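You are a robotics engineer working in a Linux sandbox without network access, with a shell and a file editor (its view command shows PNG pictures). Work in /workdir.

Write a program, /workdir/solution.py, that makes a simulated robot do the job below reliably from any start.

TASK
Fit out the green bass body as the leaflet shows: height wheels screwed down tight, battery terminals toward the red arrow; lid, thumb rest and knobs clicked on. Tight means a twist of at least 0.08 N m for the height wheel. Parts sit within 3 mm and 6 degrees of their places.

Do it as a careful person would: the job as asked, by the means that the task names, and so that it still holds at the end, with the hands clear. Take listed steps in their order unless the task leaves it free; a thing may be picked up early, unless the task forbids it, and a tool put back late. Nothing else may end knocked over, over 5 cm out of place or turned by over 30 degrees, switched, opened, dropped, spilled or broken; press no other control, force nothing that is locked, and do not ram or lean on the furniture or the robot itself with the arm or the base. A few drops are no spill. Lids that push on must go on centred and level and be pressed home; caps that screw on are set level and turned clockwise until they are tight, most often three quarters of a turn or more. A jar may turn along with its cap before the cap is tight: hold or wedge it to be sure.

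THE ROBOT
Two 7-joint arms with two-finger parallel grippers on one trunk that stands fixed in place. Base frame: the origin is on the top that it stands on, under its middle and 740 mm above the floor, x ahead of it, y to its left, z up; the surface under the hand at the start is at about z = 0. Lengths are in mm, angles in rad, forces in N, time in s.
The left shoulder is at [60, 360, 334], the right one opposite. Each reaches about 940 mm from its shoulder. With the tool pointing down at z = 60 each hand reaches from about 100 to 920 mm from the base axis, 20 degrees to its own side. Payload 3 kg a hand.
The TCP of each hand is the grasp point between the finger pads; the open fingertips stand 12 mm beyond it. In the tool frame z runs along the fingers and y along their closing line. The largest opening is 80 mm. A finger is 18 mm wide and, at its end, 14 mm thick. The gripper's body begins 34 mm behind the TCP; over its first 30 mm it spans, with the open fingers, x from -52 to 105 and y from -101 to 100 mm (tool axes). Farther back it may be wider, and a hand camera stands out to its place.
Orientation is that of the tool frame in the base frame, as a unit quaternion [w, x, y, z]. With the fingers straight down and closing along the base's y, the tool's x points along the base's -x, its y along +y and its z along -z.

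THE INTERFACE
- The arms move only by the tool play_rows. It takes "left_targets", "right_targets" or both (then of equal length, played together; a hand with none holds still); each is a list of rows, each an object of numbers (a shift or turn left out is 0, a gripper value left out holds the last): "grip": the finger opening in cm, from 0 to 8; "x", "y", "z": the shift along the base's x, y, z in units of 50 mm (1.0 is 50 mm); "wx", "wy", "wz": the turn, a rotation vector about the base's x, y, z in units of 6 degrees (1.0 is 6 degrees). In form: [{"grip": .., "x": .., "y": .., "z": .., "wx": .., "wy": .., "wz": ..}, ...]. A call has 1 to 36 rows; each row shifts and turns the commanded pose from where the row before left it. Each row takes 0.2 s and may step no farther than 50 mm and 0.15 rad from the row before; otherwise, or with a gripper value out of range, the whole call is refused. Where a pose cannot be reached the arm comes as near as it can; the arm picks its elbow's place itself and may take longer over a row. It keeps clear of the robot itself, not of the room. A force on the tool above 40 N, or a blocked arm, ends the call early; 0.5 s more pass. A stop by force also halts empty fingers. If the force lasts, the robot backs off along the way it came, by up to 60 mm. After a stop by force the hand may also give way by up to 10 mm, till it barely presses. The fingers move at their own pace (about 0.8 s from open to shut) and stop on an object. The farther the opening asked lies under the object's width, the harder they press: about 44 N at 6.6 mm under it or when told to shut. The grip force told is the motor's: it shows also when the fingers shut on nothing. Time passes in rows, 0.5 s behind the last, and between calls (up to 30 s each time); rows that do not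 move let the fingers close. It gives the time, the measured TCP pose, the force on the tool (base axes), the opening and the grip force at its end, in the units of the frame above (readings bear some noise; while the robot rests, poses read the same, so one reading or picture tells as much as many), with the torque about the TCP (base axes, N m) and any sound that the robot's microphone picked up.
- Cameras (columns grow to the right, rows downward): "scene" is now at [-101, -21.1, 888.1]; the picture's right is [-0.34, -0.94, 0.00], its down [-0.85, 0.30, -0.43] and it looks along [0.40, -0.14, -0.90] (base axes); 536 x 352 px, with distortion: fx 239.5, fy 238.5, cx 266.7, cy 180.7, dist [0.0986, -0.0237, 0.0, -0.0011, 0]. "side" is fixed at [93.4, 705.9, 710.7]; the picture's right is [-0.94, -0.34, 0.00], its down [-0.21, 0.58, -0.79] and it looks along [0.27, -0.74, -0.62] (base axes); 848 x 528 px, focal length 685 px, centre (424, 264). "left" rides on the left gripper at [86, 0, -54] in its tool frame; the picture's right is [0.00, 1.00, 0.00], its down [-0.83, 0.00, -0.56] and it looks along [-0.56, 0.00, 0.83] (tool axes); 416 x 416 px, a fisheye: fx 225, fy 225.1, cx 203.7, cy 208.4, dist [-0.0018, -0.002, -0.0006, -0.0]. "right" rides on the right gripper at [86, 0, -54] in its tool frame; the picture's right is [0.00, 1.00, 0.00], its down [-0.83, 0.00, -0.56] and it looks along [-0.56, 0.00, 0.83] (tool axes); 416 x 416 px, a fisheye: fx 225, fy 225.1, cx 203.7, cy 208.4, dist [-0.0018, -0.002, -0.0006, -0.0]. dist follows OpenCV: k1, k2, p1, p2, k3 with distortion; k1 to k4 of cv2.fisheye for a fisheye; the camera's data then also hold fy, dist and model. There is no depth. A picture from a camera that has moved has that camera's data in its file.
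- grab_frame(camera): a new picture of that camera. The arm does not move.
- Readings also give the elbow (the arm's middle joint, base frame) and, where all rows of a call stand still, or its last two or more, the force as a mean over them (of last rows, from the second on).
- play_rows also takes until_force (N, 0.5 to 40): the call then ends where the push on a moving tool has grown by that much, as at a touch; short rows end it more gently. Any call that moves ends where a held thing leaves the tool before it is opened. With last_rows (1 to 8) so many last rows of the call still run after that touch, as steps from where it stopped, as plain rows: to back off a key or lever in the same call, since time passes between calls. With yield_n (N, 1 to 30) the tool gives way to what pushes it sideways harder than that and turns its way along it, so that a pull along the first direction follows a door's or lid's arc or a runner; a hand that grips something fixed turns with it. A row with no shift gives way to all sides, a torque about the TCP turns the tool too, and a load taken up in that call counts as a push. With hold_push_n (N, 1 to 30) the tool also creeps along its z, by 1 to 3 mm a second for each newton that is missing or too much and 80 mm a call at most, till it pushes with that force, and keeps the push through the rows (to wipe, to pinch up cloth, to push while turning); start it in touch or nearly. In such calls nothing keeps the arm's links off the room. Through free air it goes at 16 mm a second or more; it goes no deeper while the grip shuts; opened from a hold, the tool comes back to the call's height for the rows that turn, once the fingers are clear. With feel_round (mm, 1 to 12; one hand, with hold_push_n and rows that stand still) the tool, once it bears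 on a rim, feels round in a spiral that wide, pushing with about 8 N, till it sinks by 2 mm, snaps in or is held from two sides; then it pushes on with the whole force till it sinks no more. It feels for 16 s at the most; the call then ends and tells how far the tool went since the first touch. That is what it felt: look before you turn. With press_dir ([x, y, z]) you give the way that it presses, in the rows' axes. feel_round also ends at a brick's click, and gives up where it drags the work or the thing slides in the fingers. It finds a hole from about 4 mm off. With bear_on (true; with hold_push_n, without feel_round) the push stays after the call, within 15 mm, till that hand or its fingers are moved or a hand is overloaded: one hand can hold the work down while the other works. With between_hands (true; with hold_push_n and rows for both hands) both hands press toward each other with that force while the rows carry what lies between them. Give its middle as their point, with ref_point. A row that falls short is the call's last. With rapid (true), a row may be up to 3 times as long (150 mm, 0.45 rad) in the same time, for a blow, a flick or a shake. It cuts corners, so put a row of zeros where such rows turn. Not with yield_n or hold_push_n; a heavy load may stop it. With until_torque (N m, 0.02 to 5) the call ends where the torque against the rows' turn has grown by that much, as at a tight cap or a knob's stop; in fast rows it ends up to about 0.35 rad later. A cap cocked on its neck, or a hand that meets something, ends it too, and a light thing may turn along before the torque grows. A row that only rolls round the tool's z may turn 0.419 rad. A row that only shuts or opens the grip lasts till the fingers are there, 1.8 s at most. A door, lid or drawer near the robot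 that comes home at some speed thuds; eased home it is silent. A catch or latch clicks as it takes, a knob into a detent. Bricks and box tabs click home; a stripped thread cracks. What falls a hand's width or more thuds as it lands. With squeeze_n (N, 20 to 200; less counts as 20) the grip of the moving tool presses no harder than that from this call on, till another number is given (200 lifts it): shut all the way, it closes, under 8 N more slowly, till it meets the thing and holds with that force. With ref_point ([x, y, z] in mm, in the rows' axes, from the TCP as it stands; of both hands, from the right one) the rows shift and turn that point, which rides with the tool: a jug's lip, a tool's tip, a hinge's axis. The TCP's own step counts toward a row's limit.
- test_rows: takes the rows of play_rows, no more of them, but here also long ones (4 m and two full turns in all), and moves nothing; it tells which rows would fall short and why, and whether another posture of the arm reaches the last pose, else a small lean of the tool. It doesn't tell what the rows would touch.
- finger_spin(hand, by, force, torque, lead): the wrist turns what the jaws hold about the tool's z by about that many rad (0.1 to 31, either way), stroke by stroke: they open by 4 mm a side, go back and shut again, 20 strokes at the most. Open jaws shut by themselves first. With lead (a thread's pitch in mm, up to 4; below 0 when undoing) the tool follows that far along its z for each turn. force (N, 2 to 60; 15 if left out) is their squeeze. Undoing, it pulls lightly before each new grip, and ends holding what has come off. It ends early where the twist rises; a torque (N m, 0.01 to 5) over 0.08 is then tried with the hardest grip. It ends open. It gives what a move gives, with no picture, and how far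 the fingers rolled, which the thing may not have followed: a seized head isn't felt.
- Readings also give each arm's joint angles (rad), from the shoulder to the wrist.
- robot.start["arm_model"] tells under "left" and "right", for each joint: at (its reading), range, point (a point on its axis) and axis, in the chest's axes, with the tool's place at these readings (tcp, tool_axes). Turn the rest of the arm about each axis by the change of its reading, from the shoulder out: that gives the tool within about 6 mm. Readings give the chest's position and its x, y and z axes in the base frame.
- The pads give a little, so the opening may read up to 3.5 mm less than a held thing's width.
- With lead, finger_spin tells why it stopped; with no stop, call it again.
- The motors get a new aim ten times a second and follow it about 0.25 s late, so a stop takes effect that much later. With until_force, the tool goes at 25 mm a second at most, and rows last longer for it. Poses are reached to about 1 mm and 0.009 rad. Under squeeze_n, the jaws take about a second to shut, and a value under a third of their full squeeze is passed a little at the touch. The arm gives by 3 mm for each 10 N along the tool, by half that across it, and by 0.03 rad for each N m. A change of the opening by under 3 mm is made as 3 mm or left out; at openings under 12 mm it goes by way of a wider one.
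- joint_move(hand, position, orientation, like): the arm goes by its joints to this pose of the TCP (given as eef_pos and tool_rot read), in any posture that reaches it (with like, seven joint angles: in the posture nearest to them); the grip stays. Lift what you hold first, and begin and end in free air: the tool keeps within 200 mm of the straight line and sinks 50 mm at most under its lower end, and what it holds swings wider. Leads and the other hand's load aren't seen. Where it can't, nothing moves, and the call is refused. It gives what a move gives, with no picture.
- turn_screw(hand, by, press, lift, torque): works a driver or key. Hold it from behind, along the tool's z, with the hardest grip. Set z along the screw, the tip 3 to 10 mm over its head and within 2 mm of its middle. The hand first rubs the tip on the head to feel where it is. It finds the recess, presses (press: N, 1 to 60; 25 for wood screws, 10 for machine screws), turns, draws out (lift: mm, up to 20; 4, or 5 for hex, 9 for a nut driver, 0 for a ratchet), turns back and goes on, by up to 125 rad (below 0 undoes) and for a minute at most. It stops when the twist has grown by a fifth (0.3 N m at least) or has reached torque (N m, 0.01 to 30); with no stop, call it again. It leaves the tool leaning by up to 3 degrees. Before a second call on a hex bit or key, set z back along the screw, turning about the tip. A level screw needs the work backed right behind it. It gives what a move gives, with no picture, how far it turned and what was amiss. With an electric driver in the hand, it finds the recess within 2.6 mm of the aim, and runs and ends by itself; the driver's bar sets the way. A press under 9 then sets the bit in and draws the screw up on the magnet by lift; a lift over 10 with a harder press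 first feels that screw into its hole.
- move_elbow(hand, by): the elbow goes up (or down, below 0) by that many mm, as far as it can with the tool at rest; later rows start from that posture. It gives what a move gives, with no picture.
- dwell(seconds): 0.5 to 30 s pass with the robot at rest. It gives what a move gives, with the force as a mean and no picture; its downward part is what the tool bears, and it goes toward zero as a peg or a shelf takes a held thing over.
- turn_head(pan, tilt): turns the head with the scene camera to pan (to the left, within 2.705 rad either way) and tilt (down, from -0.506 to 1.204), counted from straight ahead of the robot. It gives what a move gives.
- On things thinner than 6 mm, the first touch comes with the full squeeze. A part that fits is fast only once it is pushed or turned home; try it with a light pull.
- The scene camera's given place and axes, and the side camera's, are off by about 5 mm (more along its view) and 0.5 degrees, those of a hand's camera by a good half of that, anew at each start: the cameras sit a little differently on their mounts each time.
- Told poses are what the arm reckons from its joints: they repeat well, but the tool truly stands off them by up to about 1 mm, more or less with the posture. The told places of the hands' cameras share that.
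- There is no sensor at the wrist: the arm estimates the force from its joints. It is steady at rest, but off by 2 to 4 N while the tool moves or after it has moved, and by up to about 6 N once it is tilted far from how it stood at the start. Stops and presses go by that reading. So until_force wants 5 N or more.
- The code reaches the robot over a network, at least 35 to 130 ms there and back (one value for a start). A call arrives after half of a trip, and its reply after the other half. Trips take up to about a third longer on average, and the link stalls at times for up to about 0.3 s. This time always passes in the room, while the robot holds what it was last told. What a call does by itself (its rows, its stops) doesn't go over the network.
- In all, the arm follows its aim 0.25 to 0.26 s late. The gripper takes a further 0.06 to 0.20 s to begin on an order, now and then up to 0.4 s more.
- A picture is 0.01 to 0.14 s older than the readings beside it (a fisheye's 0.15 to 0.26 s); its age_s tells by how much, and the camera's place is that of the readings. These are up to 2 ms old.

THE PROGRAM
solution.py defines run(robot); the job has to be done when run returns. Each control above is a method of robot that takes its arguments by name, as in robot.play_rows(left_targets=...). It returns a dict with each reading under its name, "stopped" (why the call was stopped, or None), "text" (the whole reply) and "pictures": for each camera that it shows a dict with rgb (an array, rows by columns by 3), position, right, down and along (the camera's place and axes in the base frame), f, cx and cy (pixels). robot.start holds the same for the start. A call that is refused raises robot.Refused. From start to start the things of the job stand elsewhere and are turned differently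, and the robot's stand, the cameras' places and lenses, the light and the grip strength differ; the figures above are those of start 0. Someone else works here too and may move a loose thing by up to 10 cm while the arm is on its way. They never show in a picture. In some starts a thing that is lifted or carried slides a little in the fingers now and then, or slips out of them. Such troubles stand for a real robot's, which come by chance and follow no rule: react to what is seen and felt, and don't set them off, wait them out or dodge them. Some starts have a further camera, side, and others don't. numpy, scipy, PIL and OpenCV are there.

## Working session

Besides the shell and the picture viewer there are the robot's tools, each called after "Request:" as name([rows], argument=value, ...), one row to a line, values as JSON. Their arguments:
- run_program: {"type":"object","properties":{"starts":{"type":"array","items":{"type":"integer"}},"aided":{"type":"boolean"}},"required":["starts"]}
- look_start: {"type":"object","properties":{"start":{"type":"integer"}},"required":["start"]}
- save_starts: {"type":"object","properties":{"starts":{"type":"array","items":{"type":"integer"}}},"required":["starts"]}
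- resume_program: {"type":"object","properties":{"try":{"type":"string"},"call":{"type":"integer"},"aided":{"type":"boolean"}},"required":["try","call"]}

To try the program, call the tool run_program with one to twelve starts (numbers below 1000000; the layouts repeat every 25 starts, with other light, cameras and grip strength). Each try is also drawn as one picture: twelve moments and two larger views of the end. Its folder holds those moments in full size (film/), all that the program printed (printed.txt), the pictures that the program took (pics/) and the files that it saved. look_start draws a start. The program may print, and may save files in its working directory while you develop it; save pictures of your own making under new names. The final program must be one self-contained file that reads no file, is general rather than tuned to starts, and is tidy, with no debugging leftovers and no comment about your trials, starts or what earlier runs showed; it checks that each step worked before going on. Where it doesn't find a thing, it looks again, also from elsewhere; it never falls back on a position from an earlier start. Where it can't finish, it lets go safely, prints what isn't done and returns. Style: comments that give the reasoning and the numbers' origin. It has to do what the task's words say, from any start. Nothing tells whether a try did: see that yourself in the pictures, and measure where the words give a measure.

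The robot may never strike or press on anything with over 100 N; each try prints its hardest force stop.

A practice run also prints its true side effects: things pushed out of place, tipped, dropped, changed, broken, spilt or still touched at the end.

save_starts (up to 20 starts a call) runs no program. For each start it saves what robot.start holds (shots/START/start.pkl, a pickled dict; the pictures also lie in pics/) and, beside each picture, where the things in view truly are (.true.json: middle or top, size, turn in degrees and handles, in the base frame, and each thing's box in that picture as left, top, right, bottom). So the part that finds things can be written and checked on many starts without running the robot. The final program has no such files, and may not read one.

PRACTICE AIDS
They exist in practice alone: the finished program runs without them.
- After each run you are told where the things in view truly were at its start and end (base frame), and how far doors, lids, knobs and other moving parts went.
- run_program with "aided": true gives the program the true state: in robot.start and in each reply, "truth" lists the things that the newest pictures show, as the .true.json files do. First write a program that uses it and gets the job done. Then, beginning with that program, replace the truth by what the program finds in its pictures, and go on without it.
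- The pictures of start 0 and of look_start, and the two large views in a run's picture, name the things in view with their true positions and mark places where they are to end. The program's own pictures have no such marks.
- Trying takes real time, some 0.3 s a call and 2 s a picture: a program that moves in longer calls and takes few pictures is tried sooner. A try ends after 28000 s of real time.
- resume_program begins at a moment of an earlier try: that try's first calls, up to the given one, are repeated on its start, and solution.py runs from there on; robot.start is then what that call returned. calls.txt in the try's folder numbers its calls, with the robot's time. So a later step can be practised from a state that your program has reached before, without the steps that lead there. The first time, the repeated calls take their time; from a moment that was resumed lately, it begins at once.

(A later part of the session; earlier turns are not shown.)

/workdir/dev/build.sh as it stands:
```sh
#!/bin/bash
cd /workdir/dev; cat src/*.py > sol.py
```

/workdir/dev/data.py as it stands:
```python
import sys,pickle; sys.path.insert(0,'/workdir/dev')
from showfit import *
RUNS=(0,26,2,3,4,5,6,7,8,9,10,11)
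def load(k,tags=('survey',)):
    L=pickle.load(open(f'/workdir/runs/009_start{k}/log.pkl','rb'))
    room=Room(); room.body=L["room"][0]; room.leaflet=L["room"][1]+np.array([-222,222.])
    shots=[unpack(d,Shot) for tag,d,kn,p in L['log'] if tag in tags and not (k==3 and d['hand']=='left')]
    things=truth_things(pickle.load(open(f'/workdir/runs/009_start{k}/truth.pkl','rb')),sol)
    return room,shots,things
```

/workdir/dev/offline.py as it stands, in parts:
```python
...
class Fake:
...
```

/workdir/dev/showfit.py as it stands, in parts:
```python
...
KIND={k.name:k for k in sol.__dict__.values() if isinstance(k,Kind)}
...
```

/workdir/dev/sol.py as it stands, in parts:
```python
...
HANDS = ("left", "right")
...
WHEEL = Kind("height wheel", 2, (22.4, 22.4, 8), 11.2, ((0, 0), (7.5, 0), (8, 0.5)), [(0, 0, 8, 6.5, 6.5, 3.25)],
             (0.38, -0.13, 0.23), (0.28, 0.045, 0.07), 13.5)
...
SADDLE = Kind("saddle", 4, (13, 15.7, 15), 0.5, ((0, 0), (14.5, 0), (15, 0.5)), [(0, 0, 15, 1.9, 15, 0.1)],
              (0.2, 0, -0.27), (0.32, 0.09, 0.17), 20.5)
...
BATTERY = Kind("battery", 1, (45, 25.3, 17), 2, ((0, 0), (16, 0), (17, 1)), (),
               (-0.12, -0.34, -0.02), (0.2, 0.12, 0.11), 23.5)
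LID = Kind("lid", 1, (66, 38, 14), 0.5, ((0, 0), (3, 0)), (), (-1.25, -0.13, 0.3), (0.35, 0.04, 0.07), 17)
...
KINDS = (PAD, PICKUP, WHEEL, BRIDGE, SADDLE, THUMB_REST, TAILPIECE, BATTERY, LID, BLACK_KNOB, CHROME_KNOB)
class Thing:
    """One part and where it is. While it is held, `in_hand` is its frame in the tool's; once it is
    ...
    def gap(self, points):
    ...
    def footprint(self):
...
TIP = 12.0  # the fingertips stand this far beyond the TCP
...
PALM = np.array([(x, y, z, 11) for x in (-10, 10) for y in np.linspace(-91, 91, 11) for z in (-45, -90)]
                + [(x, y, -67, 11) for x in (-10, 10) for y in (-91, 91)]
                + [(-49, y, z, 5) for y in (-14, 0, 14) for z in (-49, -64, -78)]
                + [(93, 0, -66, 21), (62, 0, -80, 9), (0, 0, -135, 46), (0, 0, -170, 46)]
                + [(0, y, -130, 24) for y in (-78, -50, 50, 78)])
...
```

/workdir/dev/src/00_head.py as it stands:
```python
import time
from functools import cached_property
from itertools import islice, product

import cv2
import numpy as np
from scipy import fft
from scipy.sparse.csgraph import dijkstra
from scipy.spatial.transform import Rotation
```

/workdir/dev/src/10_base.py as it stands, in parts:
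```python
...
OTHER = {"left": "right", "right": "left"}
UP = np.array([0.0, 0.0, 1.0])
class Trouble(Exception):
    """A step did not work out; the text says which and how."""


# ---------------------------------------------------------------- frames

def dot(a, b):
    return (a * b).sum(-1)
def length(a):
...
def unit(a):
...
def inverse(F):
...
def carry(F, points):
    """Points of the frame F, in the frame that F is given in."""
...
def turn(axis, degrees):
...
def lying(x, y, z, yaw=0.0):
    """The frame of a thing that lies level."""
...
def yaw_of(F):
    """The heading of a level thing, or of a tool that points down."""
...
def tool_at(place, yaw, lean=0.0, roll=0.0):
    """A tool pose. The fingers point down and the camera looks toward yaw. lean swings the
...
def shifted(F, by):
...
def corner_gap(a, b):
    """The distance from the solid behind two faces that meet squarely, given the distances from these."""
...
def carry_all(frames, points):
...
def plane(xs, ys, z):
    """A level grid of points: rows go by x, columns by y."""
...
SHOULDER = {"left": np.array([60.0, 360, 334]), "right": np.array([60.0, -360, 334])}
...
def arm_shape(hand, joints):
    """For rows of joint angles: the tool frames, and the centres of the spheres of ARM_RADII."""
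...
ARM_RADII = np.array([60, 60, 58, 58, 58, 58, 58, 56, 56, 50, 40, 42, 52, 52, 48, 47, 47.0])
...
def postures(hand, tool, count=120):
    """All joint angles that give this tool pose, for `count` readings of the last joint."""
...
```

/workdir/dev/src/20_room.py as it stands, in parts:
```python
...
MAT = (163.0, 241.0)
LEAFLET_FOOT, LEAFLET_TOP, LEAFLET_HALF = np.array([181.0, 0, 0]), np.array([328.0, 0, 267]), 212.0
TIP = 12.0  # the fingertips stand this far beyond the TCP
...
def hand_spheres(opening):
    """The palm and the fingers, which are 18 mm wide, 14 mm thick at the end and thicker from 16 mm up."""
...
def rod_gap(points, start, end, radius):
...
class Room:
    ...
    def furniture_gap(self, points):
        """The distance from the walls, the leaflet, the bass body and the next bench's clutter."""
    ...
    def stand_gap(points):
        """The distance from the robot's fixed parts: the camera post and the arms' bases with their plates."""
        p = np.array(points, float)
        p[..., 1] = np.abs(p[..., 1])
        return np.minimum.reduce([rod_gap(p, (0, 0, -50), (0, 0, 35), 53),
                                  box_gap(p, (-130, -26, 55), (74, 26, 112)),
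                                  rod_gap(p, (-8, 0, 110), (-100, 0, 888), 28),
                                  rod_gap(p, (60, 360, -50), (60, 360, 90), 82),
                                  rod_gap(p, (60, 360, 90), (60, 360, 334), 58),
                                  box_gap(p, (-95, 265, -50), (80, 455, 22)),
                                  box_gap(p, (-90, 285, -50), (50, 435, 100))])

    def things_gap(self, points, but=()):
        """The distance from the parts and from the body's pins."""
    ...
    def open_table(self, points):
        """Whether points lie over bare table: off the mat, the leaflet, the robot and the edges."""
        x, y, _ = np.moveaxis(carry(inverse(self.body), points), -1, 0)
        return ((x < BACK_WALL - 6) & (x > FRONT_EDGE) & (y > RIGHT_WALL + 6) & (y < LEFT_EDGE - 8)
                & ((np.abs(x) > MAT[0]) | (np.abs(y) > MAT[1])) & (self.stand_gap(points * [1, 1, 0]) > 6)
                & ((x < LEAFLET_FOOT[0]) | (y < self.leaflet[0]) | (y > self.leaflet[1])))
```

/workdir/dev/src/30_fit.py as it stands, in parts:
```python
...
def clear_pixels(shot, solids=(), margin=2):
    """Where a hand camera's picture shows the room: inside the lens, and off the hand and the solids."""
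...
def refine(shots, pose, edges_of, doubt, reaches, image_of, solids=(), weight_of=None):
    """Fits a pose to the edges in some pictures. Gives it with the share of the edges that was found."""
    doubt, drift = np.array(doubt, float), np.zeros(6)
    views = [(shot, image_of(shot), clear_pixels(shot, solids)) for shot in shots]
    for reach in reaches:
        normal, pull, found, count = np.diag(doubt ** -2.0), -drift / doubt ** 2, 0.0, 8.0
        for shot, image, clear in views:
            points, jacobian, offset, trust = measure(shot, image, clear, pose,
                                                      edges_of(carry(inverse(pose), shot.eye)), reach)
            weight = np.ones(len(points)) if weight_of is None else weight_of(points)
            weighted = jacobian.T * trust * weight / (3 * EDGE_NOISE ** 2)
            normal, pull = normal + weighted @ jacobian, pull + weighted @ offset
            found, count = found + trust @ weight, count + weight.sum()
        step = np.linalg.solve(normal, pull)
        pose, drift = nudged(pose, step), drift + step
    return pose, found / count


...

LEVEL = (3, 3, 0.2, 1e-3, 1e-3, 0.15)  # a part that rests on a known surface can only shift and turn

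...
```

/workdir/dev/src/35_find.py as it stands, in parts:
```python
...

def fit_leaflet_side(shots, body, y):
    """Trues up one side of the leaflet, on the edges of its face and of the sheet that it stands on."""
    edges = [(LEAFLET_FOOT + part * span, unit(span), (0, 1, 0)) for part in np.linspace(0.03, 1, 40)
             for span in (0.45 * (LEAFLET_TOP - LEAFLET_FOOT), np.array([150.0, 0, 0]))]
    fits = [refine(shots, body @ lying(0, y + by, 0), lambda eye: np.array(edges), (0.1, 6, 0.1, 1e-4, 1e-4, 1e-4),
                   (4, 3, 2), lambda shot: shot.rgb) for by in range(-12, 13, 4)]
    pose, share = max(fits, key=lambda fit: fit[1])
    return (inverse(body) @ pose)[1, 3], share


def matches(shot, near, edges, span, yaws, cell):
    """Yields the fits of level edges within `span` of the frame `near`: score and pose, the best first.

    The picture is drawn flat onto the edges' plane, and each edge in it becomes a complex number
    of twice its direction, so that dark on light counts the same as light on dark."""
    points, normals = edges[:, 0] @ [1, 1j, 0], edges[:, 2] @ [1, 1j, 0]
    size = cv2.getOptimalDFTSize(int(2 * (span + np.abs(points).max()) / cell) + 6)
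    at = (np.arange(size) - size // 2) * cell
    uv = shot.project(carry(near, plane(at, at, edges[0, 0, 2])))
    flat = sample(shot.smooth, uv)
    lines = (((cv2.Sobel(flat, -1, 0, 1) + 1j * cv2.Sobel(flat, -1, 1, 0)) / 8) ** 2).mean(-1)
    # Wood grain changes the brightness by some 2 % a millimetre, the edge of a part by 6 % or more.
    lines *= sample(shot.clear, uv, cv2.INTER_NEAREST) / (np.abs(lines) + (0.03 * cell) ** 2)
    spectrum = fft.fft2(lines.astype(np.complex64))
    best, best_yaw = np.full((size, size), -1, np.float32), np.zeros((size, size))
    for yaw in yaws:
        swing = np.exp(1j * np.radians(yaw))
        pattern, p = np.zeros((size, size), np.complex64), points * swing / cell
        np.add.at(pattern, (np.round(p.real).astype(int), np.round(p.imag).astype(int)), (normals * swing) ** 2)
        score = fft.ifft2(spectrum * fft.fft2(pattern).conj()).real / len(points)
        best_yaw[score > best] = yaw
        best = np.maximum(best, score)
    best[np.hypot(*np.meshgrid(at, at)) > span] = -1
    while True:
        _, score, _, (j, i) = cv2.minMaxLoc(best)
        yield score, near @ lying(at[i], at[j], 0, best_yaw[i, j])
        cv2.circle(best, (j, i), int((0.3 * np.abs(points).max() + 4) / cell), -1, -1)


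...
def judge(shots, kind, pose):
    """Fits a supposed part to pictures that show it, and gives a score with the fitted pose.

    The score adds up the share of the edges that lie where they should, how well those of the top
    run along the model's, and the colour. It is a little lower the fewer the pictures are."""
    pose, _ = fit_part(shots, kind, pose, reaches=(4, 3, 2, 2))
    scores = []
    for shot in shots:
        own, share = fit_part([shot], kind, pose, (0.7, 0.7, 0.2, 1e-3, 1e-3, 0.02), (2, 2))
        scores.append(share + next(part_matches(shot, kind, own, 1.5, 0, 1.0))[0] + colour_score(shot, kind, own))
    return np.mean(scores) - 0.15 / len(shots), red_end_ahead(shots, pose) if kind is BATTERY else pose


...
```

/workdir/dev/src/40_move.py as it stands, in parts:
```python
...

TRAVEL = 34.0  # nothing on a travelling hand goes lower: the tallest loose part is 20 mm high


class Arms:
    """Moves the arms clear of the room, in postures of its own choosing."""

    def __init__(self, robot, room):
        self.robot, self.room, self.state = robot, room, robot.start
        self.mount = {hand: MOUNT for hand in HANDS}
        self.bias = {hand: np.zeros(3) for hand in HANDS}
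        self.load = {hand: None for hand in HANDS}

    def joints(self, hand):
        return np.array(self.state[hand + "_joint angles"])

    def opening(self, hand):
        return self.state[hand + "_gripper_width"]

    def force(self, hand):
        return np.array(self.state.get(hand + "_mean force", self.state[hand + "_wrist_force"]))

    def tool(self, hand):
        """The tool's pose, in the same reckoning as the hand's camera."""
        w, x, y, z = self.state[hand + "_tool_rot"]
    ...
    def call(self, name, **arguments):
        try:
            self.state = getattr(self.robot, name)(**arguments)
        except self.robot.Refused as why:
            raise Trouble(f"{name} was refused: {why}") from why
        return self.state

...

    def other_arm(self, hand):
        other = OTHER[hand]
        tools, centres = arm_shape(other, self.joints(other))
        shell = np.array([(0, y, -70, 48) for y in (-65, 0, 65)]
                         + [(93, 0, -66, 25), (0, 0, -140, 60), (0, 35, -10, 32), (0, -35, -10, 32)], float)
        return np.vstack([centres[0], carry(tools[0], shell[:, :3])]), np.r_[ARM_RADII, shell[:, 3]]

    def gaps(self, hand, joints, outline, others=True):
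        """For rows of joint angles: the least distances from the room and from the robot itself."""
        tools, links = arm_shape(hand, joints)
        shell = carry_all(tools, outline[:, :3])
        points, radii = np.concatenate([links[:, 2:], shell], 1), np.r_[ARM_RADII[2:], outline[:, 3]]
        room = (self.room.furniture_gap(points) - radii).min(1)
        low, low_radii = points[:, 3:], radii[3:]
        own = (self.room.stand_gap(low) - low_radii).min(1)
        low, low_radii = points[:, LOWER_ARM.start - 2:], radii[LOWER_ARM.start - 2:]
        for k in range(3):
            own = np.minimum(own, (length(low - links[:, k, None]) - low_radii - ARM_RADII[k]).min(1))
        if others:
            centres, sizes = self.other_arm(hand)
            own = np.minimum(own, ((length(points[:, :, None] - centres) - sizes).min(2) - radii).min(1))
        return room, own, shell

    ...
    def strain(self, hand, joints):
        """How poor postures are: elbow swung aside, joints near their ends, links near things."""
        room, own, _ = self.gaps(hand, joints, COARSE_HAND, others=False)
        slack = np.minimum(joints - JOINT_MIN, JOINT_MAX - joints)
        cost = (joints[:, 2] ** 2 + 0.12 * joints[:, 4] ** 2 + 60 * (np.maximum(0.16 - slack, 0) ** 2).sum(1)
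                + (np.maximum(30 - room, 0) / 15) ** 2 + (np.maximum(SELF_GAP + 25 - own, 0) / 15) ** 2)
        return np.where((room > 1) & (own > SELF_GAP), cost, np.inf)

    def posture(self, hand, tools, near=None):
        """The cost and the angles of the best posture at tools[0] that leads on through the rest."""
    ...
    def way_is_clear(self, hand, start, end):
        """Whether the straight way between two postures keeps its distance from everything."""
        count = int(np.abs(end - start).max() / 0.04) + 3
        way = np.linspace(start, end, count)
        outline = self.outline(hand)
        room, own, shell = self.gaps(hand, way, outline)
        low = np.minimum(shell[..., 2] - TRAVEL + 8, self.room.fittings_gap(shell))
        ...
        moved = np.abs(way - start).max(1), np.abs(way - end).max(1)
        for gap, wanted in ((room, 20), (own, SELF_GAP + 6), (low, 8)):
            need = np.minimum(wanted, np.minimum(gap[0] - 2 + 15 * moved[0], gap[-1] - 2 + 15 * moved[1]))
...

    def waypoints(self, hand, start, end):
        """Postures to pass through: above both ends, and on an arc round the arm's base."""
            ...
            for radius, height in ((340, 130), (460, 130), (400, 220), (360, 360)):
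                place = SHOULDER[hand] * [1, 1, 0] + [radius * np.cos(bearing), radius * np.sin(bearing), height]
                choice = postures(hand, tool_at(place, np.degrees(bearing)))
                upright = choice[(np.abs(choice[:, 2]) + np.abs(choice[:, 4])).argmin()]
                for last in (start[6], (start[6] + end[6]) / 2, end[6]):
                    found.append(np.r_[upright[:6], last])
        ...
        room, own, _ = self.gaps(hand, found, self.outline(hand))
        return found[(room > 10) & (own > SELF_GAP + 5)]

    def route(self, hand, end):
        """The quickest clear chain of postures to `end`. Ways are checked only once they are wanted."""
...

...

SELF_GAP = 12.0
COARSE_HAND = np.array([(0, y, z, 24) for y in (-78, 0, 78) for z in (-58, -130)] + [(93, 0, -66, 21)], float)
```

```bash
cd /workdir/dev; python3 - <<'E'
p='src/20_room.py'; s=open(p).read()
s=s.replace("np.array([181.0, 0, 0]), np.array([328.0, 0, 267]), 212.0","np.array([175.0, 0, 0]), np.array([322.0, 0, 267]), 208.0")
s=s.replace("((x < LEAFLET_FOOT[0]) | (y < self","((x < MAT[0]) | (y < self")
open(p,'w').write(s)
p='src/35_find.py'; s=open(p).read()
a=s.index('def fit_leaflet_side'); b=s.index('def matches(')
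s=s[:a]+'''def fit_leaflet(shots, body, middle):
    """Trues that up with the hands' pictures, on the sides of its face and of the sheet that it stands on."""
    edges = np.array([(LEAFLET_FOOT + part * span + (0, side * LEAFLET_HALF, 1), unit(span), (0, side, 0))
                      for span in (0.4 * (LEAFLET_TOP - LEAFLET_FOOT), np.array([150.0, 0, 0]))
                      for part in np.linspace(0.03, 1, 36) for side in (1, -1)])
    fits = [refine(shots, body @ lying(0, middle + by, 0), lambda eye: edges, (3, 6, 0.1, 1e-4, 1e-4, 1e-4),
                   (4, 3, 2), lambda shot: shot.rgb) for by in range(-16, 17, 4)]
    pose, share = max(fits, key=lambda fit: fit[1])
    return share, (inverse(body) @ pose)[1, 3]


'''+s[b:]
open(p,'w').write(s)
p='src/30_fit.py'; s=open(p).read()
s=s.replace("views = [(shot, image_of(shot), clear_pixels(shot, solids)) for shot in shots]","views = [(shot, image_of(shot), clear_pixels(shot, solids) if len(solids) else shot.clear) for shot in shots]")
open(p,'w').write(s)
E
./build.sh; cat > /tmp/v3.py <<'E'
import sys; sys.path.insert(0,'/workdir/dev')
from data import *
for k in RUNS:
    room,shots,things=load(k); mid=room.leaflet.mean()
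    shots=[s for s in shots if length(s.eye-carry(room.body,(200,mid,30)))<520]
    r=fit_leaflet(shots,room.body,mid)
    print(k,mid,np.round(r,2),[np.round(fit_leaflet([s for s in shots if s.hand==h],room.body,mid),2) for h in HANDS])
    T,_=pickle.load(open(f'/tmp/s{k}.pkl','rb')); pickle.dump((T,r[1]+np.array([-208,208.])),open(f'/tmp/s{k}.pkl','wb'))
E
python3 /tmp/v3.py
```

```text
0 6.0 [ 0.68 -1.37] [array([ 0.63, -1.14]), array([ 0.81, -1.57])]
26 7.0 [ 0.66 -1.39] [array([ 0.69, -1.22]), array([ 0.64, -1.89])]
2 47.0 [ 0.58 42.4 ] [array([ 0.68, 42.11]), array([ 0.72, 36.86])]
3 -3.0 [ 0.65 -0.47] [array([  0., -19.]), array([ 0.65, -0.47])]
4 6.0 [0.78 4.25] [array([0.77, 3.95]), array([0.75, 4.69])]
5 -8.0 [0.67 0.31] [array([0.74, 0.28]), array([ 0.68, -0.07])]
6 11.0 [ 0.59 -0.09] [array([0.63, 0.63]), array([ 0.67, -1.26])]
7 7.0 [ 0.73 -2.07] [array([ 0.75, -2.66]), array([ 0.81, -0.97])]
8 0.0 [ 0.69 -9.67] [array([ 0.7 , -8.79]), array([ 0.76, -9.99])]
9 -1.0 [0.56 2.47] [array([0.7 , 2.31]), array([ 0.64, -0.44])]
10 6.0 [ 0.69 -0.99] [array([0.7 , 0.07]), array([ 0.7 , -2.38])]
11 7.0 [ 0.65 -1.46] [array([ 0.8 , -0.25]), array([ 0.71, -2.6 ])]
```

```bash
cd /workdir/dev; python3 - <<'E'
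p='src/40_move.py'; s=open(p).read()
s=s.replace('''TRAVEL = 34.0  # nothing on a travelling hand goes lower: the tallest loose part is 20 mm high
''','''TRAVEL = 34.0  # nothing on a travelling hand goes lower: the tallest loose part is 20 mm high
SELF_GAP = 4.0  # the spheres over the links are generous, so little more is asked between them
COARSE_HAND = np.array([(0, y, z, 22) for y in (-78, 0, 78) for z in (-58, -130)] + [(93, 0, -66, 21)], float)


def upright_posture(hand, bearing, radius, height):
    """The posture with the elbow straight up that holds the tool at this place round the arm's base."""
    place = SHOULDER[hand] * [1, 1, 0] + turn("z", bearing) @ [radius, 0, height]
    choice = postures(hand, tool_at(place, bearing))
    return choice[(np.abs(choice[:, 2]) + np.abs(choice[:, 4])).argmin()]


# An idle arm waits high up over its own side. The right one has a wall beside it, so it points ahead.
PARKED = {"left": upright_posture("left", 35, 330, 340), "right": upright_posture("right", 0, 330, 340)}


def arm_spheres(hand, joints):
    """Centres and radii of spheres over a whole arm and its hand."""
    tools, centres = arm_shape(hand, joints)
    shell = np.array([(0, y, -70, 48) for y in (-65, 0, 65)]
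                     + [(93, 0, -66, 25), (0, 0, -140, 60), (0, 35, -10, 32), (0, -35, -10, 32)], float)
    return np.vstack([centres[0], carry(tools[0], shell[:, :3])]), np.r_[ARM_RADII, shell[:, 3]]
''')
s=s[:s.index('\n\nSELF_GAP = 12.0')]+'\n' if '\n\nSELF_GAP = 12.0' in s else s
a=s.index('    def other_arm('); b=s.index('    def gaps(')
s=s[:a]+s[b:]
s=s.replace('def gaps(self, hand, joints, outline, others=True):','def gaps(self, hand, joints, outline, other=None):')
s=s.replace('''        if others:
            centres, sizes = self.other_arm(hand)
            own = np.minimum(own, ((length(points[:, :, None] - centres) - sizes).min(2) - radii).min(1))
''','''        centres, sizes = arm_spheres(OTHER[hand], self.joints(OTHER[hand]) if other is None else other)
        own = np.minimum(own, (cdist(points.reshape(-1, 3), centres) - sizes).min(1).reshape(len(points), -1).__sub__(radii).min(1))
''')
s=s.replace('''        own = np.minimum(own, (cdist(points.reshape(-1, 3), centres) - sizes).min(1).reshape(len(points), -1).__sub__(radii).min(1))
''','''        apart = (cdist(points.reshape(-1, 3), centres) - sizes).min(1).reshape(len(points), -1)
        own = np.minimum(own, (apart - radii).min(1))
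''')
s=s.replace("self.gaps(hand, joints, COARSE_HAND, others=False)","self.gaps(hand, joints, COARSE_HAND, PARKED[OTHER[hand]])")
s=s.replace("np.maximum(SELF_GAP + 25 - own, 0)","np.maximum(35 - own, 0)")
s=s.replace("(own, SELF_GAP + 6)","(own, 22)").replace("(own > SELF_GAP + 5)","(own > 20)")
s=s.replace('''                place = SHOULDER[hand] * [1, 1, 0] + [radius * np.cos(bearing), radius * np.sin(bearing), height]
                choice = postures(hand, tool_at(place, np.degrees(bearing)))
                upright = choice[(np.abs(choice[:, 2]) + np.abs(choice[:, 4])).argmin()]
''','''                upright = upright_posture(hand, np.degrees(bearing), radius, height)
''')
a=s.index('    def route('); 
s=s[:a]+'''    def route(self, hand, end, refused):
        """The quickest clear chain of postures to `end`. Ways are checked only once they are wanted."""
        start = self.joints(hand)
        if not refused and self.way_is_clear(hand, start, end):
            return [end]
        nodes = np.vstack([start, end, self.waypoints(hand, start, end)])
        apart = np.abs(nodes[:, None] - nodes[None])
        # A joint_move takes 0.8 s and 1.3 s more for each rad of the joint that goes farthest.
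        seconds = 0.8 + 1.3 * apart.max(-1) + 0.3 * apart[..., :6].sum(-1)
        for here, there in refused:
            seconds[np.ix_(*(np.abs(nodes - joints).max(1) < 0.1 for joints in (here, there)))] = 0
        checked = set()
        for _ in range(400):
            _, before = dijkstra(seconds, indices=0, return_predecessors=True)
            if before[1] < 0:
                break
            chain = [1]
            while chain[0]:
                chain.insert(0, before[chain[0]])
            for a, b in zip(chain, chain[1:]):
                if (a, b) not in checked and not self.way_is_clear(hand, nodes[a], nodes[b]):
                    seconds[a, b] = seconds[b, a] = 0
                    break
                checked.add((a, b))
            else:
                return list(nodes[chain[1:]])
        raise NoWay(f"no clear way for the {hand} arm")

    # -- moves

    def travel(self, hand, tool, joints):
        """Goes to a tool pose through free air, and arrives in the given posture."""
        refused = []
        chain = self.route(hand, joints, refused)
        while chain:
            like = chain.pop(0)
            goal = arm_shape(hand, like)[0][0] if chain else tool
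            x, y, z, w = Rotation.from_matrix(goal[:3, :3]).as_quat().tolist()
            try:
                reply = self.call("joint_move", hand=hand, position=(goal[:3, 3] - self.bias[hand]).tolist(),
                                  orientation=[w, x, y, z], like=like.tolist())
            except NoWay:
                refused.append((self.joints(hand), like))
                if len(refused) > 5:
                    raise
                chain = self.route(hand, joints, refused)
                continue
            self.check(hand, reply)

    def check(self, hand, reply, touch_expected=False):
        """Raises the trouble, if any, that a move's reply tells of."""
        if self.load[hand] is not None and not self.holds(hand):
            raise Trouble(f"the {self.load[hand].kind.name} slipped out of the {hand} hand")
        if reply["stopped"] and not touch_expected:
            raise Trouble(f"the {hand} arm was stopped: {reply['stopped']}")

    def holds(self, hand):
        """Whether the jaws are still as far apart as when they took their load."""
        return abs(self.opening(hand) - self.held_at[hand]) < 2.5 and "left the" not in (self.state["stopped"] or "")

    def reach(self, hand, tools):
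        """Travels to tools[0], in a posture that leads on through the others."""
        cost, joints = self.posture(hand, tools, self.joints(hand))
        if not np.isfinite(cost):
            raise NoWay(f"the {hand} arm has no posture for that place")
        self.travel(hand, tools[0], joints)

    def park(self, hand):
        """Takes an arm out of the other's way and out of the head's view."""
        if np.abs(self.joints(hand) - PARKED[hand])[:6].max() > 0.1:
            joints = np.r_[PARKED[hand][:6], np.clip(self.joints(hand)[6], -2.6, 1.0)]
            self.travel(hand, arm_shape(hand, joints)[0][0], joints)

    @staticmethod
    def rows(start, goal, step=30.0, grip=None):
        """Rows for a straight move, none longer than `step` mm or 0.12 rad."""
        shift = goal[:3, 3] - start[:3, 3]
        twist = Rotation.from_matrix(goal[:3, :3] @ start[:3, :3].T).as_rotvec()
        count = int(max(1, np.ceil(length(shift) / step), np.ceil(length(twist) / 0.12)))
        values = np.r_[shift / 50, twist / np.radians(6)] / count
        row = dict(zip(("x", "y", "z", "wx", "wy", "wz"), values.tolist()))
        if grip is not None:
            row["grip"] = float(np.clip(grip, 0, 80)) / 10
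        return [dict(row) for _ in range(count)]

    def play(self, hand, rows, **options):
        for first in range(0, len(rows), 36):
            reply = self.call("play_rows", **{hand + "_targets": rows[first:first + 36]}, **options)
            self.check(hand, reply, touch_expected=bool(options))
            if reply["stopped"]:
                break
        return reply

    def slide(self, hand, goal, step=30.0, grip=None, **options):
        return self.play(hand, self.rows(self.tool(hand), goal, step, grip), **options)

    def shift(self, hand, by, step=15.0, **options):
        return self.slide(hand, shifted(self.tool(hand), by), step, **options)

    def settle(self, hand, goal, step=30.0, grip=None):
        """Slides to a pose and takes up what the arm fell short by."""
        self.slide(hand, goal, step, grip)
        for _ in range(2):
            off = inverse(goal) @ self.tool(hand)
            if length(off[:3, 3]) > 0.15 or Rotation.from_matrix(off[:3, :3]).magnitude() > 0.002:
                self.slide(hand, goal)

    def grip(self, hand, opening, **options):
        self.call("play_rows", **{hand + "_targets": [{"grip": float(np.clip(opening, 0, 80)) / 10}]}, **options)

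    def can_follow(self, hand, tools):
        """Whether the robot itself expects to get through these poses, one after the other."""
        stations = [self.tool(hand)] + list(tools)
        rows = [row for a, b in zip(stations, stations[1:]) for row in self.rows(a, b, 20)]
        return "would fall short" not in self.robot.test_rows(**{hand + "_targets": rows[:36]})["text"]

    def links(self, hand, joints):
        """Spheres over all of the robot that may come into this hand's picture."""
        centres, radii = arm_spheres(OTHER[hand], self.joints(OTHER[hand]))
        return np.vstack([centres, arm_shape(hand, joints)[1][0, :-3]]), np.r_[radii, ARM_RADII[:-3]]
'''
s=s.replace('raise Trouble(f"{name} was refused','raise NoWay(f"{name} was refused')
s=s.replace("        self.load = {hand: None for hand in HANDS}\n","        self.load = {hand: None for hand in HANDS}\n        self.held_at = {}\n")
open(p,'w').write(s)
p='src/00_head.py'; s=open(p).read()
s=s.replace('from scipy.spatial.transform','from scipy.spatial.distance import cdist\nfrom scipy.spatial.transform')
open(p,'w').write(s)
p='src/10_base.py'; s=open(p).read()
s=s.replace('''    """A step did not work out; the text says which and how."""
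''','''    """A step did not work out; the text says which and how."""


class NoWay(Trouble):
    """An arm can't get to a pose; nothing has been touched."""
''')
open(p,'w').write(s)
p='src/30_fit.py'; s=open(p).read()
s=s.replace("LEVEL = (3, 3, 0.2, 1e-3, 1e-3, 0.15)","LEVEL = (3, 3, 1e-3, 1e-3, 1e-3, 0.15)")
open(p,'w').write(s)
p='src/35_find.py'; s=open(p).read()
s=s.replace("(0.7, 0.7, 0.2, 1e-3, 1e-3, 0.02)","(0.7, 0.7, 0.3, 1e-3, 1e-3, 0.02)")
open(p,'w').write(s)
E
cat > src/45_holds.py <<'E'


# ---------------------------------------------------------------- ways to get hold of a part

FIN = 5.0  # the lid is taken by the fin on its top, which is this thick


def jaw_span(kind):
    return FIN if kind is LID else kind.size[1]


class Hold:
    """A way to get at a part. `way` lists tool poses in the part's frame, from the one to look
    from to the one that touches it; `span` is what the jaws then close on, or 0 for a press."""

    def __init__(self, way, span, opening, cost):
        self.way, self.span, self.opening, self.cost = np.array(way), span, opening, cost


def plain_holds(kind):
    """Upright on the part's middle, as it goes into its seat.

    The first look is from beyond the part, where the camera sees it from nearly straight above;
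    an error in height then makes none in its place."""
    holds, span = [], jaw_span(kind)
    for yaw, play, (ahead, height) in product(range(0, 360, 15 if kind.round else 180), (7, 4, 2.5),
                                              ((50, 80), (30, 95), (60, 125))):
        stations = ((ahead, height), (ahead / 2, height), (0, height), (0, kind.height + 22), (0, kind.grip))
        holds.append(Hold([tool_at(turn("z", yaw) @ [x, 0, z], yaw) for x, z in stations], span, span + 2 * play,
                          (7 - play) / 6 + (height - 80) / 100))
    return holds


def leaning_way(point, yaw, lean, corner):
    """Along the fingers to where their end is at `point`, counted `corner` mm toward its lower edge."""
    tool = tool_at((0, 0, 0), yaw, lean)
    tool = shifted(tool, point - carry(tool, (corner * np.clip(lean / 20, -1, 1), 0, TIP)))
    return [shifted(tool, (10 * UP - 45 * tool[:3, 2]) * part) for part in (1, 0.5, 0)]


def awkward_holds(kind):
    """Any pinch that will lift a part out of a tight place: leaning, off its middle or end to end.

    The leans end where the camera (28 degrees) or the plug on the other side comes down to the table."""
    holds = []
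    long_side = kind.size[0] if kind is not LID else 27.0
    sides = [(yaw, jaw_span(kind), x) for yaw in range(0, 360, 15 if kind.round else 180)
             for x in ([0] if kind.round or kind is SADDLE else np.linspace(-1, 1, 7) * (long_side / 2 - 7))]
    if not kind.round and kind.size[0] < 65:
        sides += [(yaw, kind.size[0] + (4 if kind is BATTERY else 0), 0) for yaw in (90, 270)]
    for (yaw, span, x), lean, play in product(sides, (0, 10, 19, 27, -12, -25, -38), (7, 3.5)):
        height = min(kind.grip - TIP, 6) + 3 * abs(np.sin(np.radians(lean)))
        holds.append(Hold(leaning_way(np.array([x, 0, height]), yaw, lean, 6), span, span + 2 * play,
                          abs(lean) / 60 + abs(x) / 60 + (7 - play) / 6))
    return holds


def presses(thing, bench_yaw):
    """Shut fingertips on a part's top, to drag it where no pinch gets round it."""
    kind, holds = thing.kind, []
    reach = kind.size[0] / 2 - 10
    spots = [(0, 0)] + ([(x * reach, 0) for x in (-1, -0.5, 0.5, 1)] if reach > 20 and kind is not LID else [])
    for (x, y), yaw, lean in product(spots, range(0, 360, 15), (20, 28, 35, -20, -35, -50)):
        way = leaning_way(np.array([x, y, kind.height]), yaw + bench_yaw - yaw_of(thing.pose), lean, 9)
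        holds.append(Hold(way, 0, 0, abs(lean) / 60 + abs(x) / 60))
    return holds


def slack(room, tools, opening, thing, but=()):
    """For each tool pose: how much more room the hand has there than the errors of place ask for."""
    outline, palm = hand_spheres(opening), slice(len(PALM))
    points = carry_all(tools, outline[:, :3])
    gaps = np.minimum.reduce([room.furniture_gap(points) - 3.5, room.stand_gap(points) - 6,
                              room.things_gap(points, (thing, *but)) - 1.5])
    gaps[:, palm] = np.minimum.reduce([gaps[:, palm], points[:, palm, 2] - 4, thing.gap(points[:, palm]) - 2])
    return (gaps - outline[:, 3]).min(1)


class Plan:
    """A hold with the hand for it and the posture to begin in."""

    def __init__(self, cost, thing, hold, hand, joints, drag=None):
        self.cost, self.thing, self.hold, self.hand, self.joints, self.drag = cost, thing, hold, hand, joints, drag

    @property
    def way(self):
        return self.thing.pose @ self.hold.way


class Planner:
    """Chooses holds, and remembers those that didn't work out."""

    def __init__(self, arms, room):
        self.arms, self.room, self.barred = arms, room, []

    def bar(self, hand, tool):
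        self.barred.append((hand, tool))

    def is_barred(self, hand, tool):
        return any(hand == other and length((tool - failed)[:3, 3]) < 9 and np.abs(tool - failed)[:3, :3].max() < 0.1
                   for other, failed in self.barred)

    def with_room(self, thing, holds, but=()):
        """The holds that the hand has room for, each with its cost, the cheapest first."""
        found = []
        for opening in {hold.opening for hold in holds}:
            group = [hold for hold in holds if hold.opening == opening]
            ways = thing.pose @ np.array([hold.way for hold in group])
            spare = slack(self.room, ways[:, -1], opening, thing, but)
            for station in range(ways.shape[1] - 1):
                left = spare > 0
                if left.any():
                    # The jaws are wide open for the first look, and travel wants some more room.
                    there = slack(self.room, ways[left, station], opening if station else 80, thing, but)
                    spare[left] = np.minimum(spare[left], there - (0 if station else 2))
            found += [(hold.cost + (max(9 - room, 0) / 7) ** 2, hold) for hold, room in zip(group, spare) if room > 0]
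        return sorted(found, key=lambda option: option[0])

    def choose(self, thing, holds, extra=lambda hand, hold: 0.0, but=()):
        """The best plan among some holds, or None. `extra` is the cost of what is to follow."""
        arms, best, known = self.arms, None, {}
        for cost, hold in self.with_room(thing, holds, but):
            if best and cost + 0.3 > best.cost:
                break
            way = thing.pose @ hold.way[[0, -1]]
            for hand in HANDS:
                key = hand, way.tobytes()
                if key in known or self.is_barred(hand, way[-1]):
                    continue
                known[key] = True
                strain, joints = arms.posture(hand, way, arms.joints(hand))
                # The far hand is used only where it is clearly the better one.
                total = cost + strain + 0.4 * ((thing.place[1] > 0) != (hand == "left"))
                if total < (best.cost if best else np.inf):
                    total += extra(hand, hold)
                    if total < (best.cost if best else np.inf):
                        best = Plan(total, thing, hold, hand, joints)
        return best

    def freedom(self, thing, by):
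        """How far a part would be from furniture and robot after these shifts, up to a hand's half length."""
        points = thing.footprint()[None] + by[:, None]
        return np.minimum(np.minimum(self.room.furniture_gap(points), self.room.stand_gap(points) - 10).min(1), 105)

    def choose_drag(self, thing, but=()):
        """The best plan to drag a part toward open table, or None."""
        room = self.room
        shifts = np.array([turn("z", way + yaw_of(room.body))[:, 0] * far for way in range(0, 360, 15) for far in (20, 35, 55)])
        gain = self.freedom(thing, shifts) - self.freedom(thing, np.zeros((1, 3)))
        path = thing.footprint() + shifts[:, None, None] * np.linspace(0.15, 1, 7)[:, None, None]
        near = room.things_gap(path, (thing, *but)).min((1, 2))
        free = room.open_table(thing.place + shifts) & (near > 2) & (gain > 8)
        order = [k for k in np.argsort(-(gain + np.minimum(near, 15))) if free[k]][:8]
        drags = {}

        def best_drag(hand, hold):
            tool = thing.pose @ hold.way[-1]
            for k in order:
                stations = np.array([shifted(tool, shifts[k] * part) for part in (0.33, 0.66, 1)])
                if (slack(room, stations, 0, Thing(thing.kind, shifted(thing.pose, -200 * UP)), (thing, *but)).min() > 0
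                        and np.isfinite(self.arms.posture(hand, [tool, stations[-1]])[0])):
                    drags[hand, hold] = shifts[k]
                    return (55 - gain[k]) / 30
            return np.inf

        plan = self.choose(thing, presses(thing, yaw_of(room.body)), best_drag, but) if order else None
        if plan:
            plan.drag = drags[plan.hand, plan.hold]
        return plan

    def free_spot(self, hand, thing):
        """A place on open table where a held part can be set down and then be taken in the plain way.

        Gives the part's pose there and the posture for the tool above it."""
        room, arms, kind = self.room, self.arms, thing.kind
        cells = carry(room.body, plane(np.arange(-200, 300, 20.0), np.arange(-540, 560, 20.0), 0)).reshape(-1, 3)
        spare = np.minimum.reduce([room.things_gap(cells) - 22, room.furniture_gap(cells) - 45, room.stand_gap(cells) - 110])
        spare = np.minimum(spare, 75) - kind.size[0] / 2
        cost = length(cells - arms.tool(hand)[:3, 3]) / 10 - np.minimum(spare, 25)
        usable = room.open_table(cells) & (spare > 0)
        heading = yaw_of(arms.tool(hand) @ thing.in_hand)
        for cell in cells[usable][np.argsort(cost[usable])][:60]:
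            for swing in (0, 30, -30, 60, -60, 90, -90, 135, -135, 180):
                there = Thing(kind, lying(*cell, heading + swing))
                tool = there.pose @ inverse(thing.in_hand)
                if self.is_barred(hand, tool) or slack(room, tool[None], arms.opening(hand) + 14, there)[0] < 2:
                    continue
                strain, joints = arms.posture(hand, [shifted(tool, 40 * UP), tool])
                plain = [hold for hold in plain_holds(kind) if hold.cost == 0]
                if strain < 2.5 and self.with_room(there, plain[::3 if kind.round else 1]):
                    plan = self.choose(there, plain)
                    if plan and plan.cost < 3:
                        return there.pose, joints
        raise Trouble(f"there is no free place for the {kind.name}")
E
./build.sh; cat > /tmp/p.py <<'E'
import sys; sys.path.insert(0,'/workdir/dev')
from data import *
from offline import Fake
def world(k):
    room=load(k)[0]; T,room.leaflet=pickle.load(open(f'/tmp/s{k}.pkl','rb')); room.things=[Thing(KIND[n],lying(*p[:2,3],0,yaw_of(room.body if KIND[n].round else p))) for n,p in T]
    st={'left_joint angles':PARKED['left'],'right_joint angles':PARKED['right'],'left_gripper_width':80,'right_gripper_width':80,'stopped':None}
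    arms=Arms(Fake(st),room); return room,arms,Planner(arms,room)
def d(plan): 
    T=plan.way[-1]; return f"{plan.hand} cost {plan.cost:.1f} yaw {yaw_of(T):.0f} lean {np.degrees(np.arcsin(-T[2,0])):.0f} x {plan.hold.way[-1][0,3]:.0f} open {plan.hold.opening-plan.hold.span:.0f} {'' if plan.drag is None else plan.drag}"
if __name__=='__main__':
  for k in map(int,sys.argv[1:]):
    room,arms,pl=world(k); t0=time.time(); costs=[]
    for kind in KINDS:
        for t in [t for t in room.things if t.kind is kind]:
            plan=pl.choose(t,plain_holds(kind))
            if plan and plan.cost<3.5: costs.append(round(float(plan.cost),1))
            else:
                aw=pl.choose(t,awkward_holds(kind)); dr=None if aw and aw.cost<4 else pl.choose_drag(t)
                print(k,kind.name,t.place[:2].round(),carry(inverse(room.body),t.place)[:2].round(),round(yaw_of(t.pose)),'| plain',plan and d(plan),'| awk',aw and d(aw),'| drag',dr and d(dr))
            room.things.remove(t)
    print(k,'max easy',max(costs),round(time.time()-t0))
E
export OMP_NUM_THREADS=1 OPENBLAS_NUM_THREADS=1; time (python3 /tmp/p.py 0 26 2 3 4 5 >/tmp/o1 & python3 /tmp/p.py 6 7 8 9 10 11 >/tmp/o2; wait); cat /tmp/o1 /tmp/o2
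```

```text
0 height wheel [133. 272.] [-191.  447.] 0 | plain None | awk None | drag left cost 2.4 yaw -60 lean -50 x 2 open 0 [ 38.9  -38.88   0.  ]
0 height wheel [628. 190.] [304. 365.] 0 | plain None | awk left cost 0.6 yaw 15 lean -0 x 0 open 14  | drag None
0 black knob [585.  97.] [261. 272.] 0 | plain None | awk left cost 0.9 yaw -60 lean 10 x 0 open 14  | drag None
0 max easy 3.0 2
26 pickup [ 598. -403.] [ 273. -279.] -30 | plain None | awk None | drag right cost 1.6 yaw 60 lean 20 x -0 open 0 [-27.61 -47.57   0.  ]
26 height wheel [ 64. -55.] [-262.   68.] 0 | plain None | awk None | drag right cost 3.6 yaw -15 lean -50 x 3 open 0 [ 14.12 -53.16   0.  ]
26 saddle [543. 142.] [217. 266.] 38 | plain None | awk left cost 0.6 yaw -52 lean 10 x -0 open 14  | drag None
26 saddle [112.  83.] [-214.  206.] -29 | plain None | awk right cost 3.3 yaw -119 lean -0 x 0 open 14  | drag None
26 saddle [643. 250.] [317. 374.] -74 | plain None | awk left cost 0.8 yaw 16 lean 10 x 0 open 14  | drag None
26 battery [ 145. -466.] [-180. -343.] 141 | plain None | awk right cost 2.2 yaw -39 lean -38 x -18 open 14  | drag None
26 max easy 3.0 3
2 pickup [ 672. -288.] [ 298. -361.] 80 | plain None | awk None | drag right cost 0.9 yaw -0 lean 20 x 1 open 0 [-55.     0.25   0.  ]
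2 height wheel [640. 371.] [263. 298.] 0 | plain None | awk left cost 1.6 yaw -60 lean 27 x -0 open 14  | drag None
2 thumb rest [692. 385.] [315. 313.] 81 | plain None | awk None | drag left cost 4.1 yaw 135 lean -50 x 2 open 0 [-5.09 19.34  0.  ]
2 tailpiece [119. 195.] [-258.  120.] -55 | plain None | awk right cost 1.0 yaw 125 lean 10 x -1 open 14  | drag None
2 lid [ 124. -188.] [-251. -263.] -14 | plain None | awk left cost 2.7 yaw -14 lean -38 x 9 open 14  | drag None
2 max easy 1.9 3
3 pad [ 608. -467.] [ 285. -293.] -55 | plain None | awk None | drag right cost 1.8 yaw -135 lean -35 x -0 open 0 [-27.71 -47.51   0.  ]
3 pickup [  85. -482.] [-238. -311.] 18 | plain None | awk None | drag right cost 1.4 yaw -60 lean -50 x 1 open 0 [ 14.   -53.19   0.  ]
3 max easy 2.1 2
4 pickup [ 128. -508.] [-147. -385.] -83 | plain None | awk right cost 2.1 yaw -83 lean -38 x 3 open 14  | drag None
4 saddle [ 63. 117.] [-211.  240.] -68 | plain None | awk right cost 1.9 yaw 22 lean -25 x -0 open 14  | drag None
4 black knob [603. 140.] [329. 262.] 0 | plain None | awk None | drag None
4 max easy 3.4 4
5 pad [ 145. -247.] [-227. -325.] -60 | plain None | awk left cost 2.9 yaw -60 lean 27 x -34 open 14  | drag None
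5 pickup [ 648. -376.] [ 276. -452.] 67 | plain None | awk right cost 1.5 yaw -113 lean -12 x -36 open 14  | drag None
5 saddle [196. 492.] [-179.  414.] 66 | plain left cost 6.1 yaw 66 lean -0 x 0 open 14  | awk left cost 1.0 yaw 66 lean -38 x 3 open 14  | drag None
5 thumb rest [687. 432.] [312. 356.] -93 | plain None | awk left cost 0.6 yaw -3 lean 10 x 0 open 14  | drag None
5 battery [ 565. -213.] [ 192. -289.] 135 | plain None | awk right cost 0.8 yaw 45 lean -0 x 0 open 14  | drag None
5 chrome knob [ 668. -237.] [ 295. -313.] 0 | plain None | awk right cost 0.9 yaw 30 lean 19 x 1 open 14  | drag None
5 max easy 2.3 3
6 pad [ 195. -226.] [-182. -301.] -49 | plain None | awk left cost 2.3 yaw -49 lean 19 x -33 open 14  | drag None
6 saddle [213. 472.] [-162.  397.] -31 | plain left cost 4.0 yaw -31 lean -0 x 0 open 14  | awk left cost 1.0 yaw 59 lean -38 x 0 open 14  | drag None
6 chrome knob [ 609. -172.] [ 232. -248.] 0 | plain None | awk right cost 1.3 yaw 90 lean 27 x -0 open 14  | drag None
6 max easy 3.1 3
7 pickup [  99. -500.] [-227. -326.] -11 | plain None | awk right cost 3.0 yaw 169 lean 19 x 36 open 14  | drag None
7 height wheel [102. -15.] [-224.  158.] 0 | plain None | awk None | drag None
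7 saddle [602.  90.] [277. 262.] -2 | plain None | awk None | drag left cost 1.5 yaw -60 lean 28 x 1 open 0 [-14.33  53.1    0.  ]
7 chrome knob [ 579. -432.] [ 253. -260.] 0 | plain None | awk right cost 1.3 yaw 75 lean 19 x 0 open 14  | drag None
7 max easy 3.0 3
8 battery [ 165. -446.] [-210. -323.] 76 | plain None | awk right cost 2.4 yaw 166 lean 19 x 0 open 14  | drag None
8 max easy 2.7 2
9 pad [ 240. -305.] [-133. -381.] -52 | plain left cost 4.3 yaw 128 lean -0 x 0 open 14  | awk right cost 1.6 yaw -52 lean -38 x 25 open 14  | drag None
9 pickup [ 653. -239.] [ 280. -313.] 72 | plain None | awk right cost 2.1 yaw -108 lean -38 x -40 open 14  | drag None
9 saddle [574. 316.] [199. 241.] 25 | plain None | awk left cost 1.7 yaw -65 lean 27 x 0 open 14  | drag None
9 saddle [204. 374.] [-171.  298.] -77 | plain None | awk left cost 2.5 yaw -167 lean 10 x -0 open 14  | drag None
9 battery [ 99. -11.] [-274.  -87.] -24 | plain None | awk right cost 4.1 yaw 156 lean 27 x 16 open 14  | drag right cost 2.0 yaw 30 lean -50 x 2 open 0 [ 53.07 -14.44   0.  ]
9 chrome knob [ 689. -327.] [ 317. -401.] 0 | plain None | awk right cost 0.6 yaw -0 lean 10 x 1 open 14  | drag None
9 max easy 2.2 4
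10 pickup [ 220. -458.] [-104. -283.] -24 | plain None | awk right cost 1.1 yaw -24 lean -38 x 3 open 14  | drag None
10 bridge [633. 257.] [309. 432.] 68 | plain None | awk None | drag left cost 1.0 yaw -15 lean 20 x 1 open 0 [-47.66  27.46   0.  ]
10 saddle [175. 280.] [-149.  455.] 77 | plain None | awk right cost 1.8 yaw 167 lean 19 x 0 open 14  | drag None
10 saddle [597.  88.] [273. 263.] -39 | plain None | awk None | drag left cost 1.5 yaw -60 lean 28 x 2 open 0 [-14.28  53.11   0.  ]
10 battery [  48. -215.] [-276.  -40.] -78 | plain None | awk left cost 1.5 yaw -78 lean 10 x -9 open 14  | drag None
10 max easy 2.4 4
11 pad [ 198. -437.] [ -79. -313.] -8 | plain None | awk right cost 1.2 yaw -8 lean -38 x 14 open 14  | drag None
11 pickup [ 559. -551.] [ 283. -427.] -52 | plain None | awk right cost 1.0 yaw -52 lean 10 x -11 open 14  | drag None
11 saddle [614. 151.] [336. 275.] 32 | plain None | awk None | drag None
11 saddle [560. 116.] [282. 240.] 54 | plain None | awk None | drag None
11 saddle [465. 115.] [188. 239.] 41 | plain None | awk left cost 3.3 yaw -49 lean 19 x -0 open 14  | drag None
11 thumb rest [189. 238.] [-89. 362.] 63 | plain None | awk left cost 1.1 yaw -27 lean -38 x -0 open 14  | drag None
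11 chrome knob [ 499. -371.] [ 222. -247.] 0 | plain None | awk right cost 1.5 yaw 90 lean 27 x -0 open 14  | drag None
11 max easy 1.7 4
real	0m20.259s
user	0m36.757s
sys	0m0.205s
```

```bash
cd /workdir/dev; python3 - <<'E'
p='src/45_holds.py'; s=open(p).read()
s=s.replace('''def leaning_way(point, yaw, lean, corner):
    """Along the fingers to where their end is at `point`, counted `corner` mm toward its lower edge."""
    tool = tool_at((0, 0, 0), yaw, lean)
    tool = shifted(tool, point - carry(tool, (corner * np.clip(lean / 20, -1, 1), 0, TIP)))
''','''def leaning_way(point, yaw, lean, lower, aside=0.0):
    """Along the fingers, till a spot of their end is at `point`: the spot lies `lower` mm toward the
    lower edge and `aside` mm along the closing line."""
    tool = tool_at((0, 0, 0), yaw, lean)
    tool = shifted(tool, point - carry(tool, (lower * np.clip(lean / 20, -1, 1), aside, TIP)))
''')
a=s.index('def presses('); b=s.index('def slack(')
s=s[:a]+'''def presses(thing, bench_yaw):
    """Fingertips on a part's top, to drag it from where no pinch gets round it.

    In a corner it takes one finger of the wide open hand, which is only 50 mm from the hand's end."""
    kind, holds = thing.kind, []
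    reach = kind.size[0] / 2 - 10
    spots = (0, -reach, -reach / 2, reach / 2, reach) if reach > 20 and kind is not LID else (0,)
    for x, yaw, lean, aside in product(spots, range(0, 360, 15), (20, 28, 35, -20, -35, -50), (0, 50, -50)):
        way = leaning_way(np.array([x, 0, kind.height]), yaw + bench_yaw - yaw_of(thing.pose), lean, 9, aside)
        holds.append(Hold(way, 0, 80 if aside else 0, abs(lean) / 60 + abs(x) / 60 + abs(aside) / 80))
    return holds


'''+s[b:]
s=s.replace("slack(room, stations, 0, Thing(","slack(room, stations, hold.opening, Thing(")
open(p,'w').write(s)
p='src/20_room.py'; s=open(p).read()
s=s.replace("rod_gap(p, (0, 0, -50), (0, 0, 35), 53),","corner_gap(length(p[..., :2]) - 53, p[..., 2] - 60),")
open(p,'w').write(s)
E
./build.sh; python3 /tmp/p.py 4 7 11 2 | grep -v 'drag None$'; python3 /tmp/p.py 4 7 11 2 | grep 'awk None | drag None'; cat > /tmp/p2.py <<'E'
import sys; sys.path.insert(0,'/tmp')
from p import *
room,arms,pl=world(7); t=[t for t in room.things if t.kind is WHEEL and t.place[0]<150][0]
for name,H in(('awk',awkward_holds(WHEEL)),('press',presses(t,0))):
    R=pl.with_room(t,H); print(name,len(R))
    for c,h in R[:14]:
        W=t.pose@h.way[[0,-1]]; T=W[-1]; print(round(c,1),round(yaw_of(T)),round(np.degrees(np.arcsin(-T[2,0]))),h.opening,[round(arms.posture(hd,W)[0],1) for hd in HANDS])
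print([(o.kind.name,o.place[:2].round()) for o in room.things if length(o.place-t.place)<200])
E
python3 /tmp/p2.py
```

```text
4 black knob [603. 140.] [329. 262.] 0 | plain None | awk None | drag right cost 5.2 yaw 165 lean -50 x 10 open 80 [-38.94  38.84   0.  ]
4 max easy 3.4 4
7 height wheel [102. -15.] [-224.  158.] 0 | plain None | awk None | drag left cost 4.1 yaw 0 lean -20 x -4 open 80 [  0.1 -55.    0. ]
7 saddle [602.  90.] [277. 262.] -2 | plain None | awk None | drag left cost 1.5 yaw -60 lean 28 x 1 open 0 [-14.33  53.1    0.  ]
7 max easy 3.0 3
11 saddle [614. 151.] [336. 275.] 32 | plain None | awk None | drag left cost 2.6 yaw -0 lean 28 x 29 open 80 [-47.6   27.56   0.  ]
11 saddle [560. 116.] [282. 240.] 54 | plain None | awk None | drag left cost 2.3 yaw -105 lean 28 x -20 open 80 [ 0.06 55.    0.  ]
11 max easy 1.7 4
2 pickup [ 672. -288.] [ 298. -361.] 80 | plain None | awk None | drag right cost 0.9 yaw -0 lean 20 x 1 open 0 [-55.     0.25   0.  ]
2 thumb rest [692. 385.] [315. 313.] 81 | plain None | awk None | drag left cost 2.1 yaw -0 lean 20 x 72 open 80 [-27.28  47.76   0.  ]
2 max easy 1.9 3
awk 0
press 4
1.1 0 -20 80 [np.float64(0.7), np.float64(1.8)]
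1.7 -30 -20 80 [np.float64(1.3), np.float64(1.4)]
2.3 0 -50 80 [np.float64(2.2), np.float64(2.1)]
2.9 -45 -50 80 [np.float64(2.6), np.float64(3.3)]
[('height wheel', array([102., -15.]))]
```

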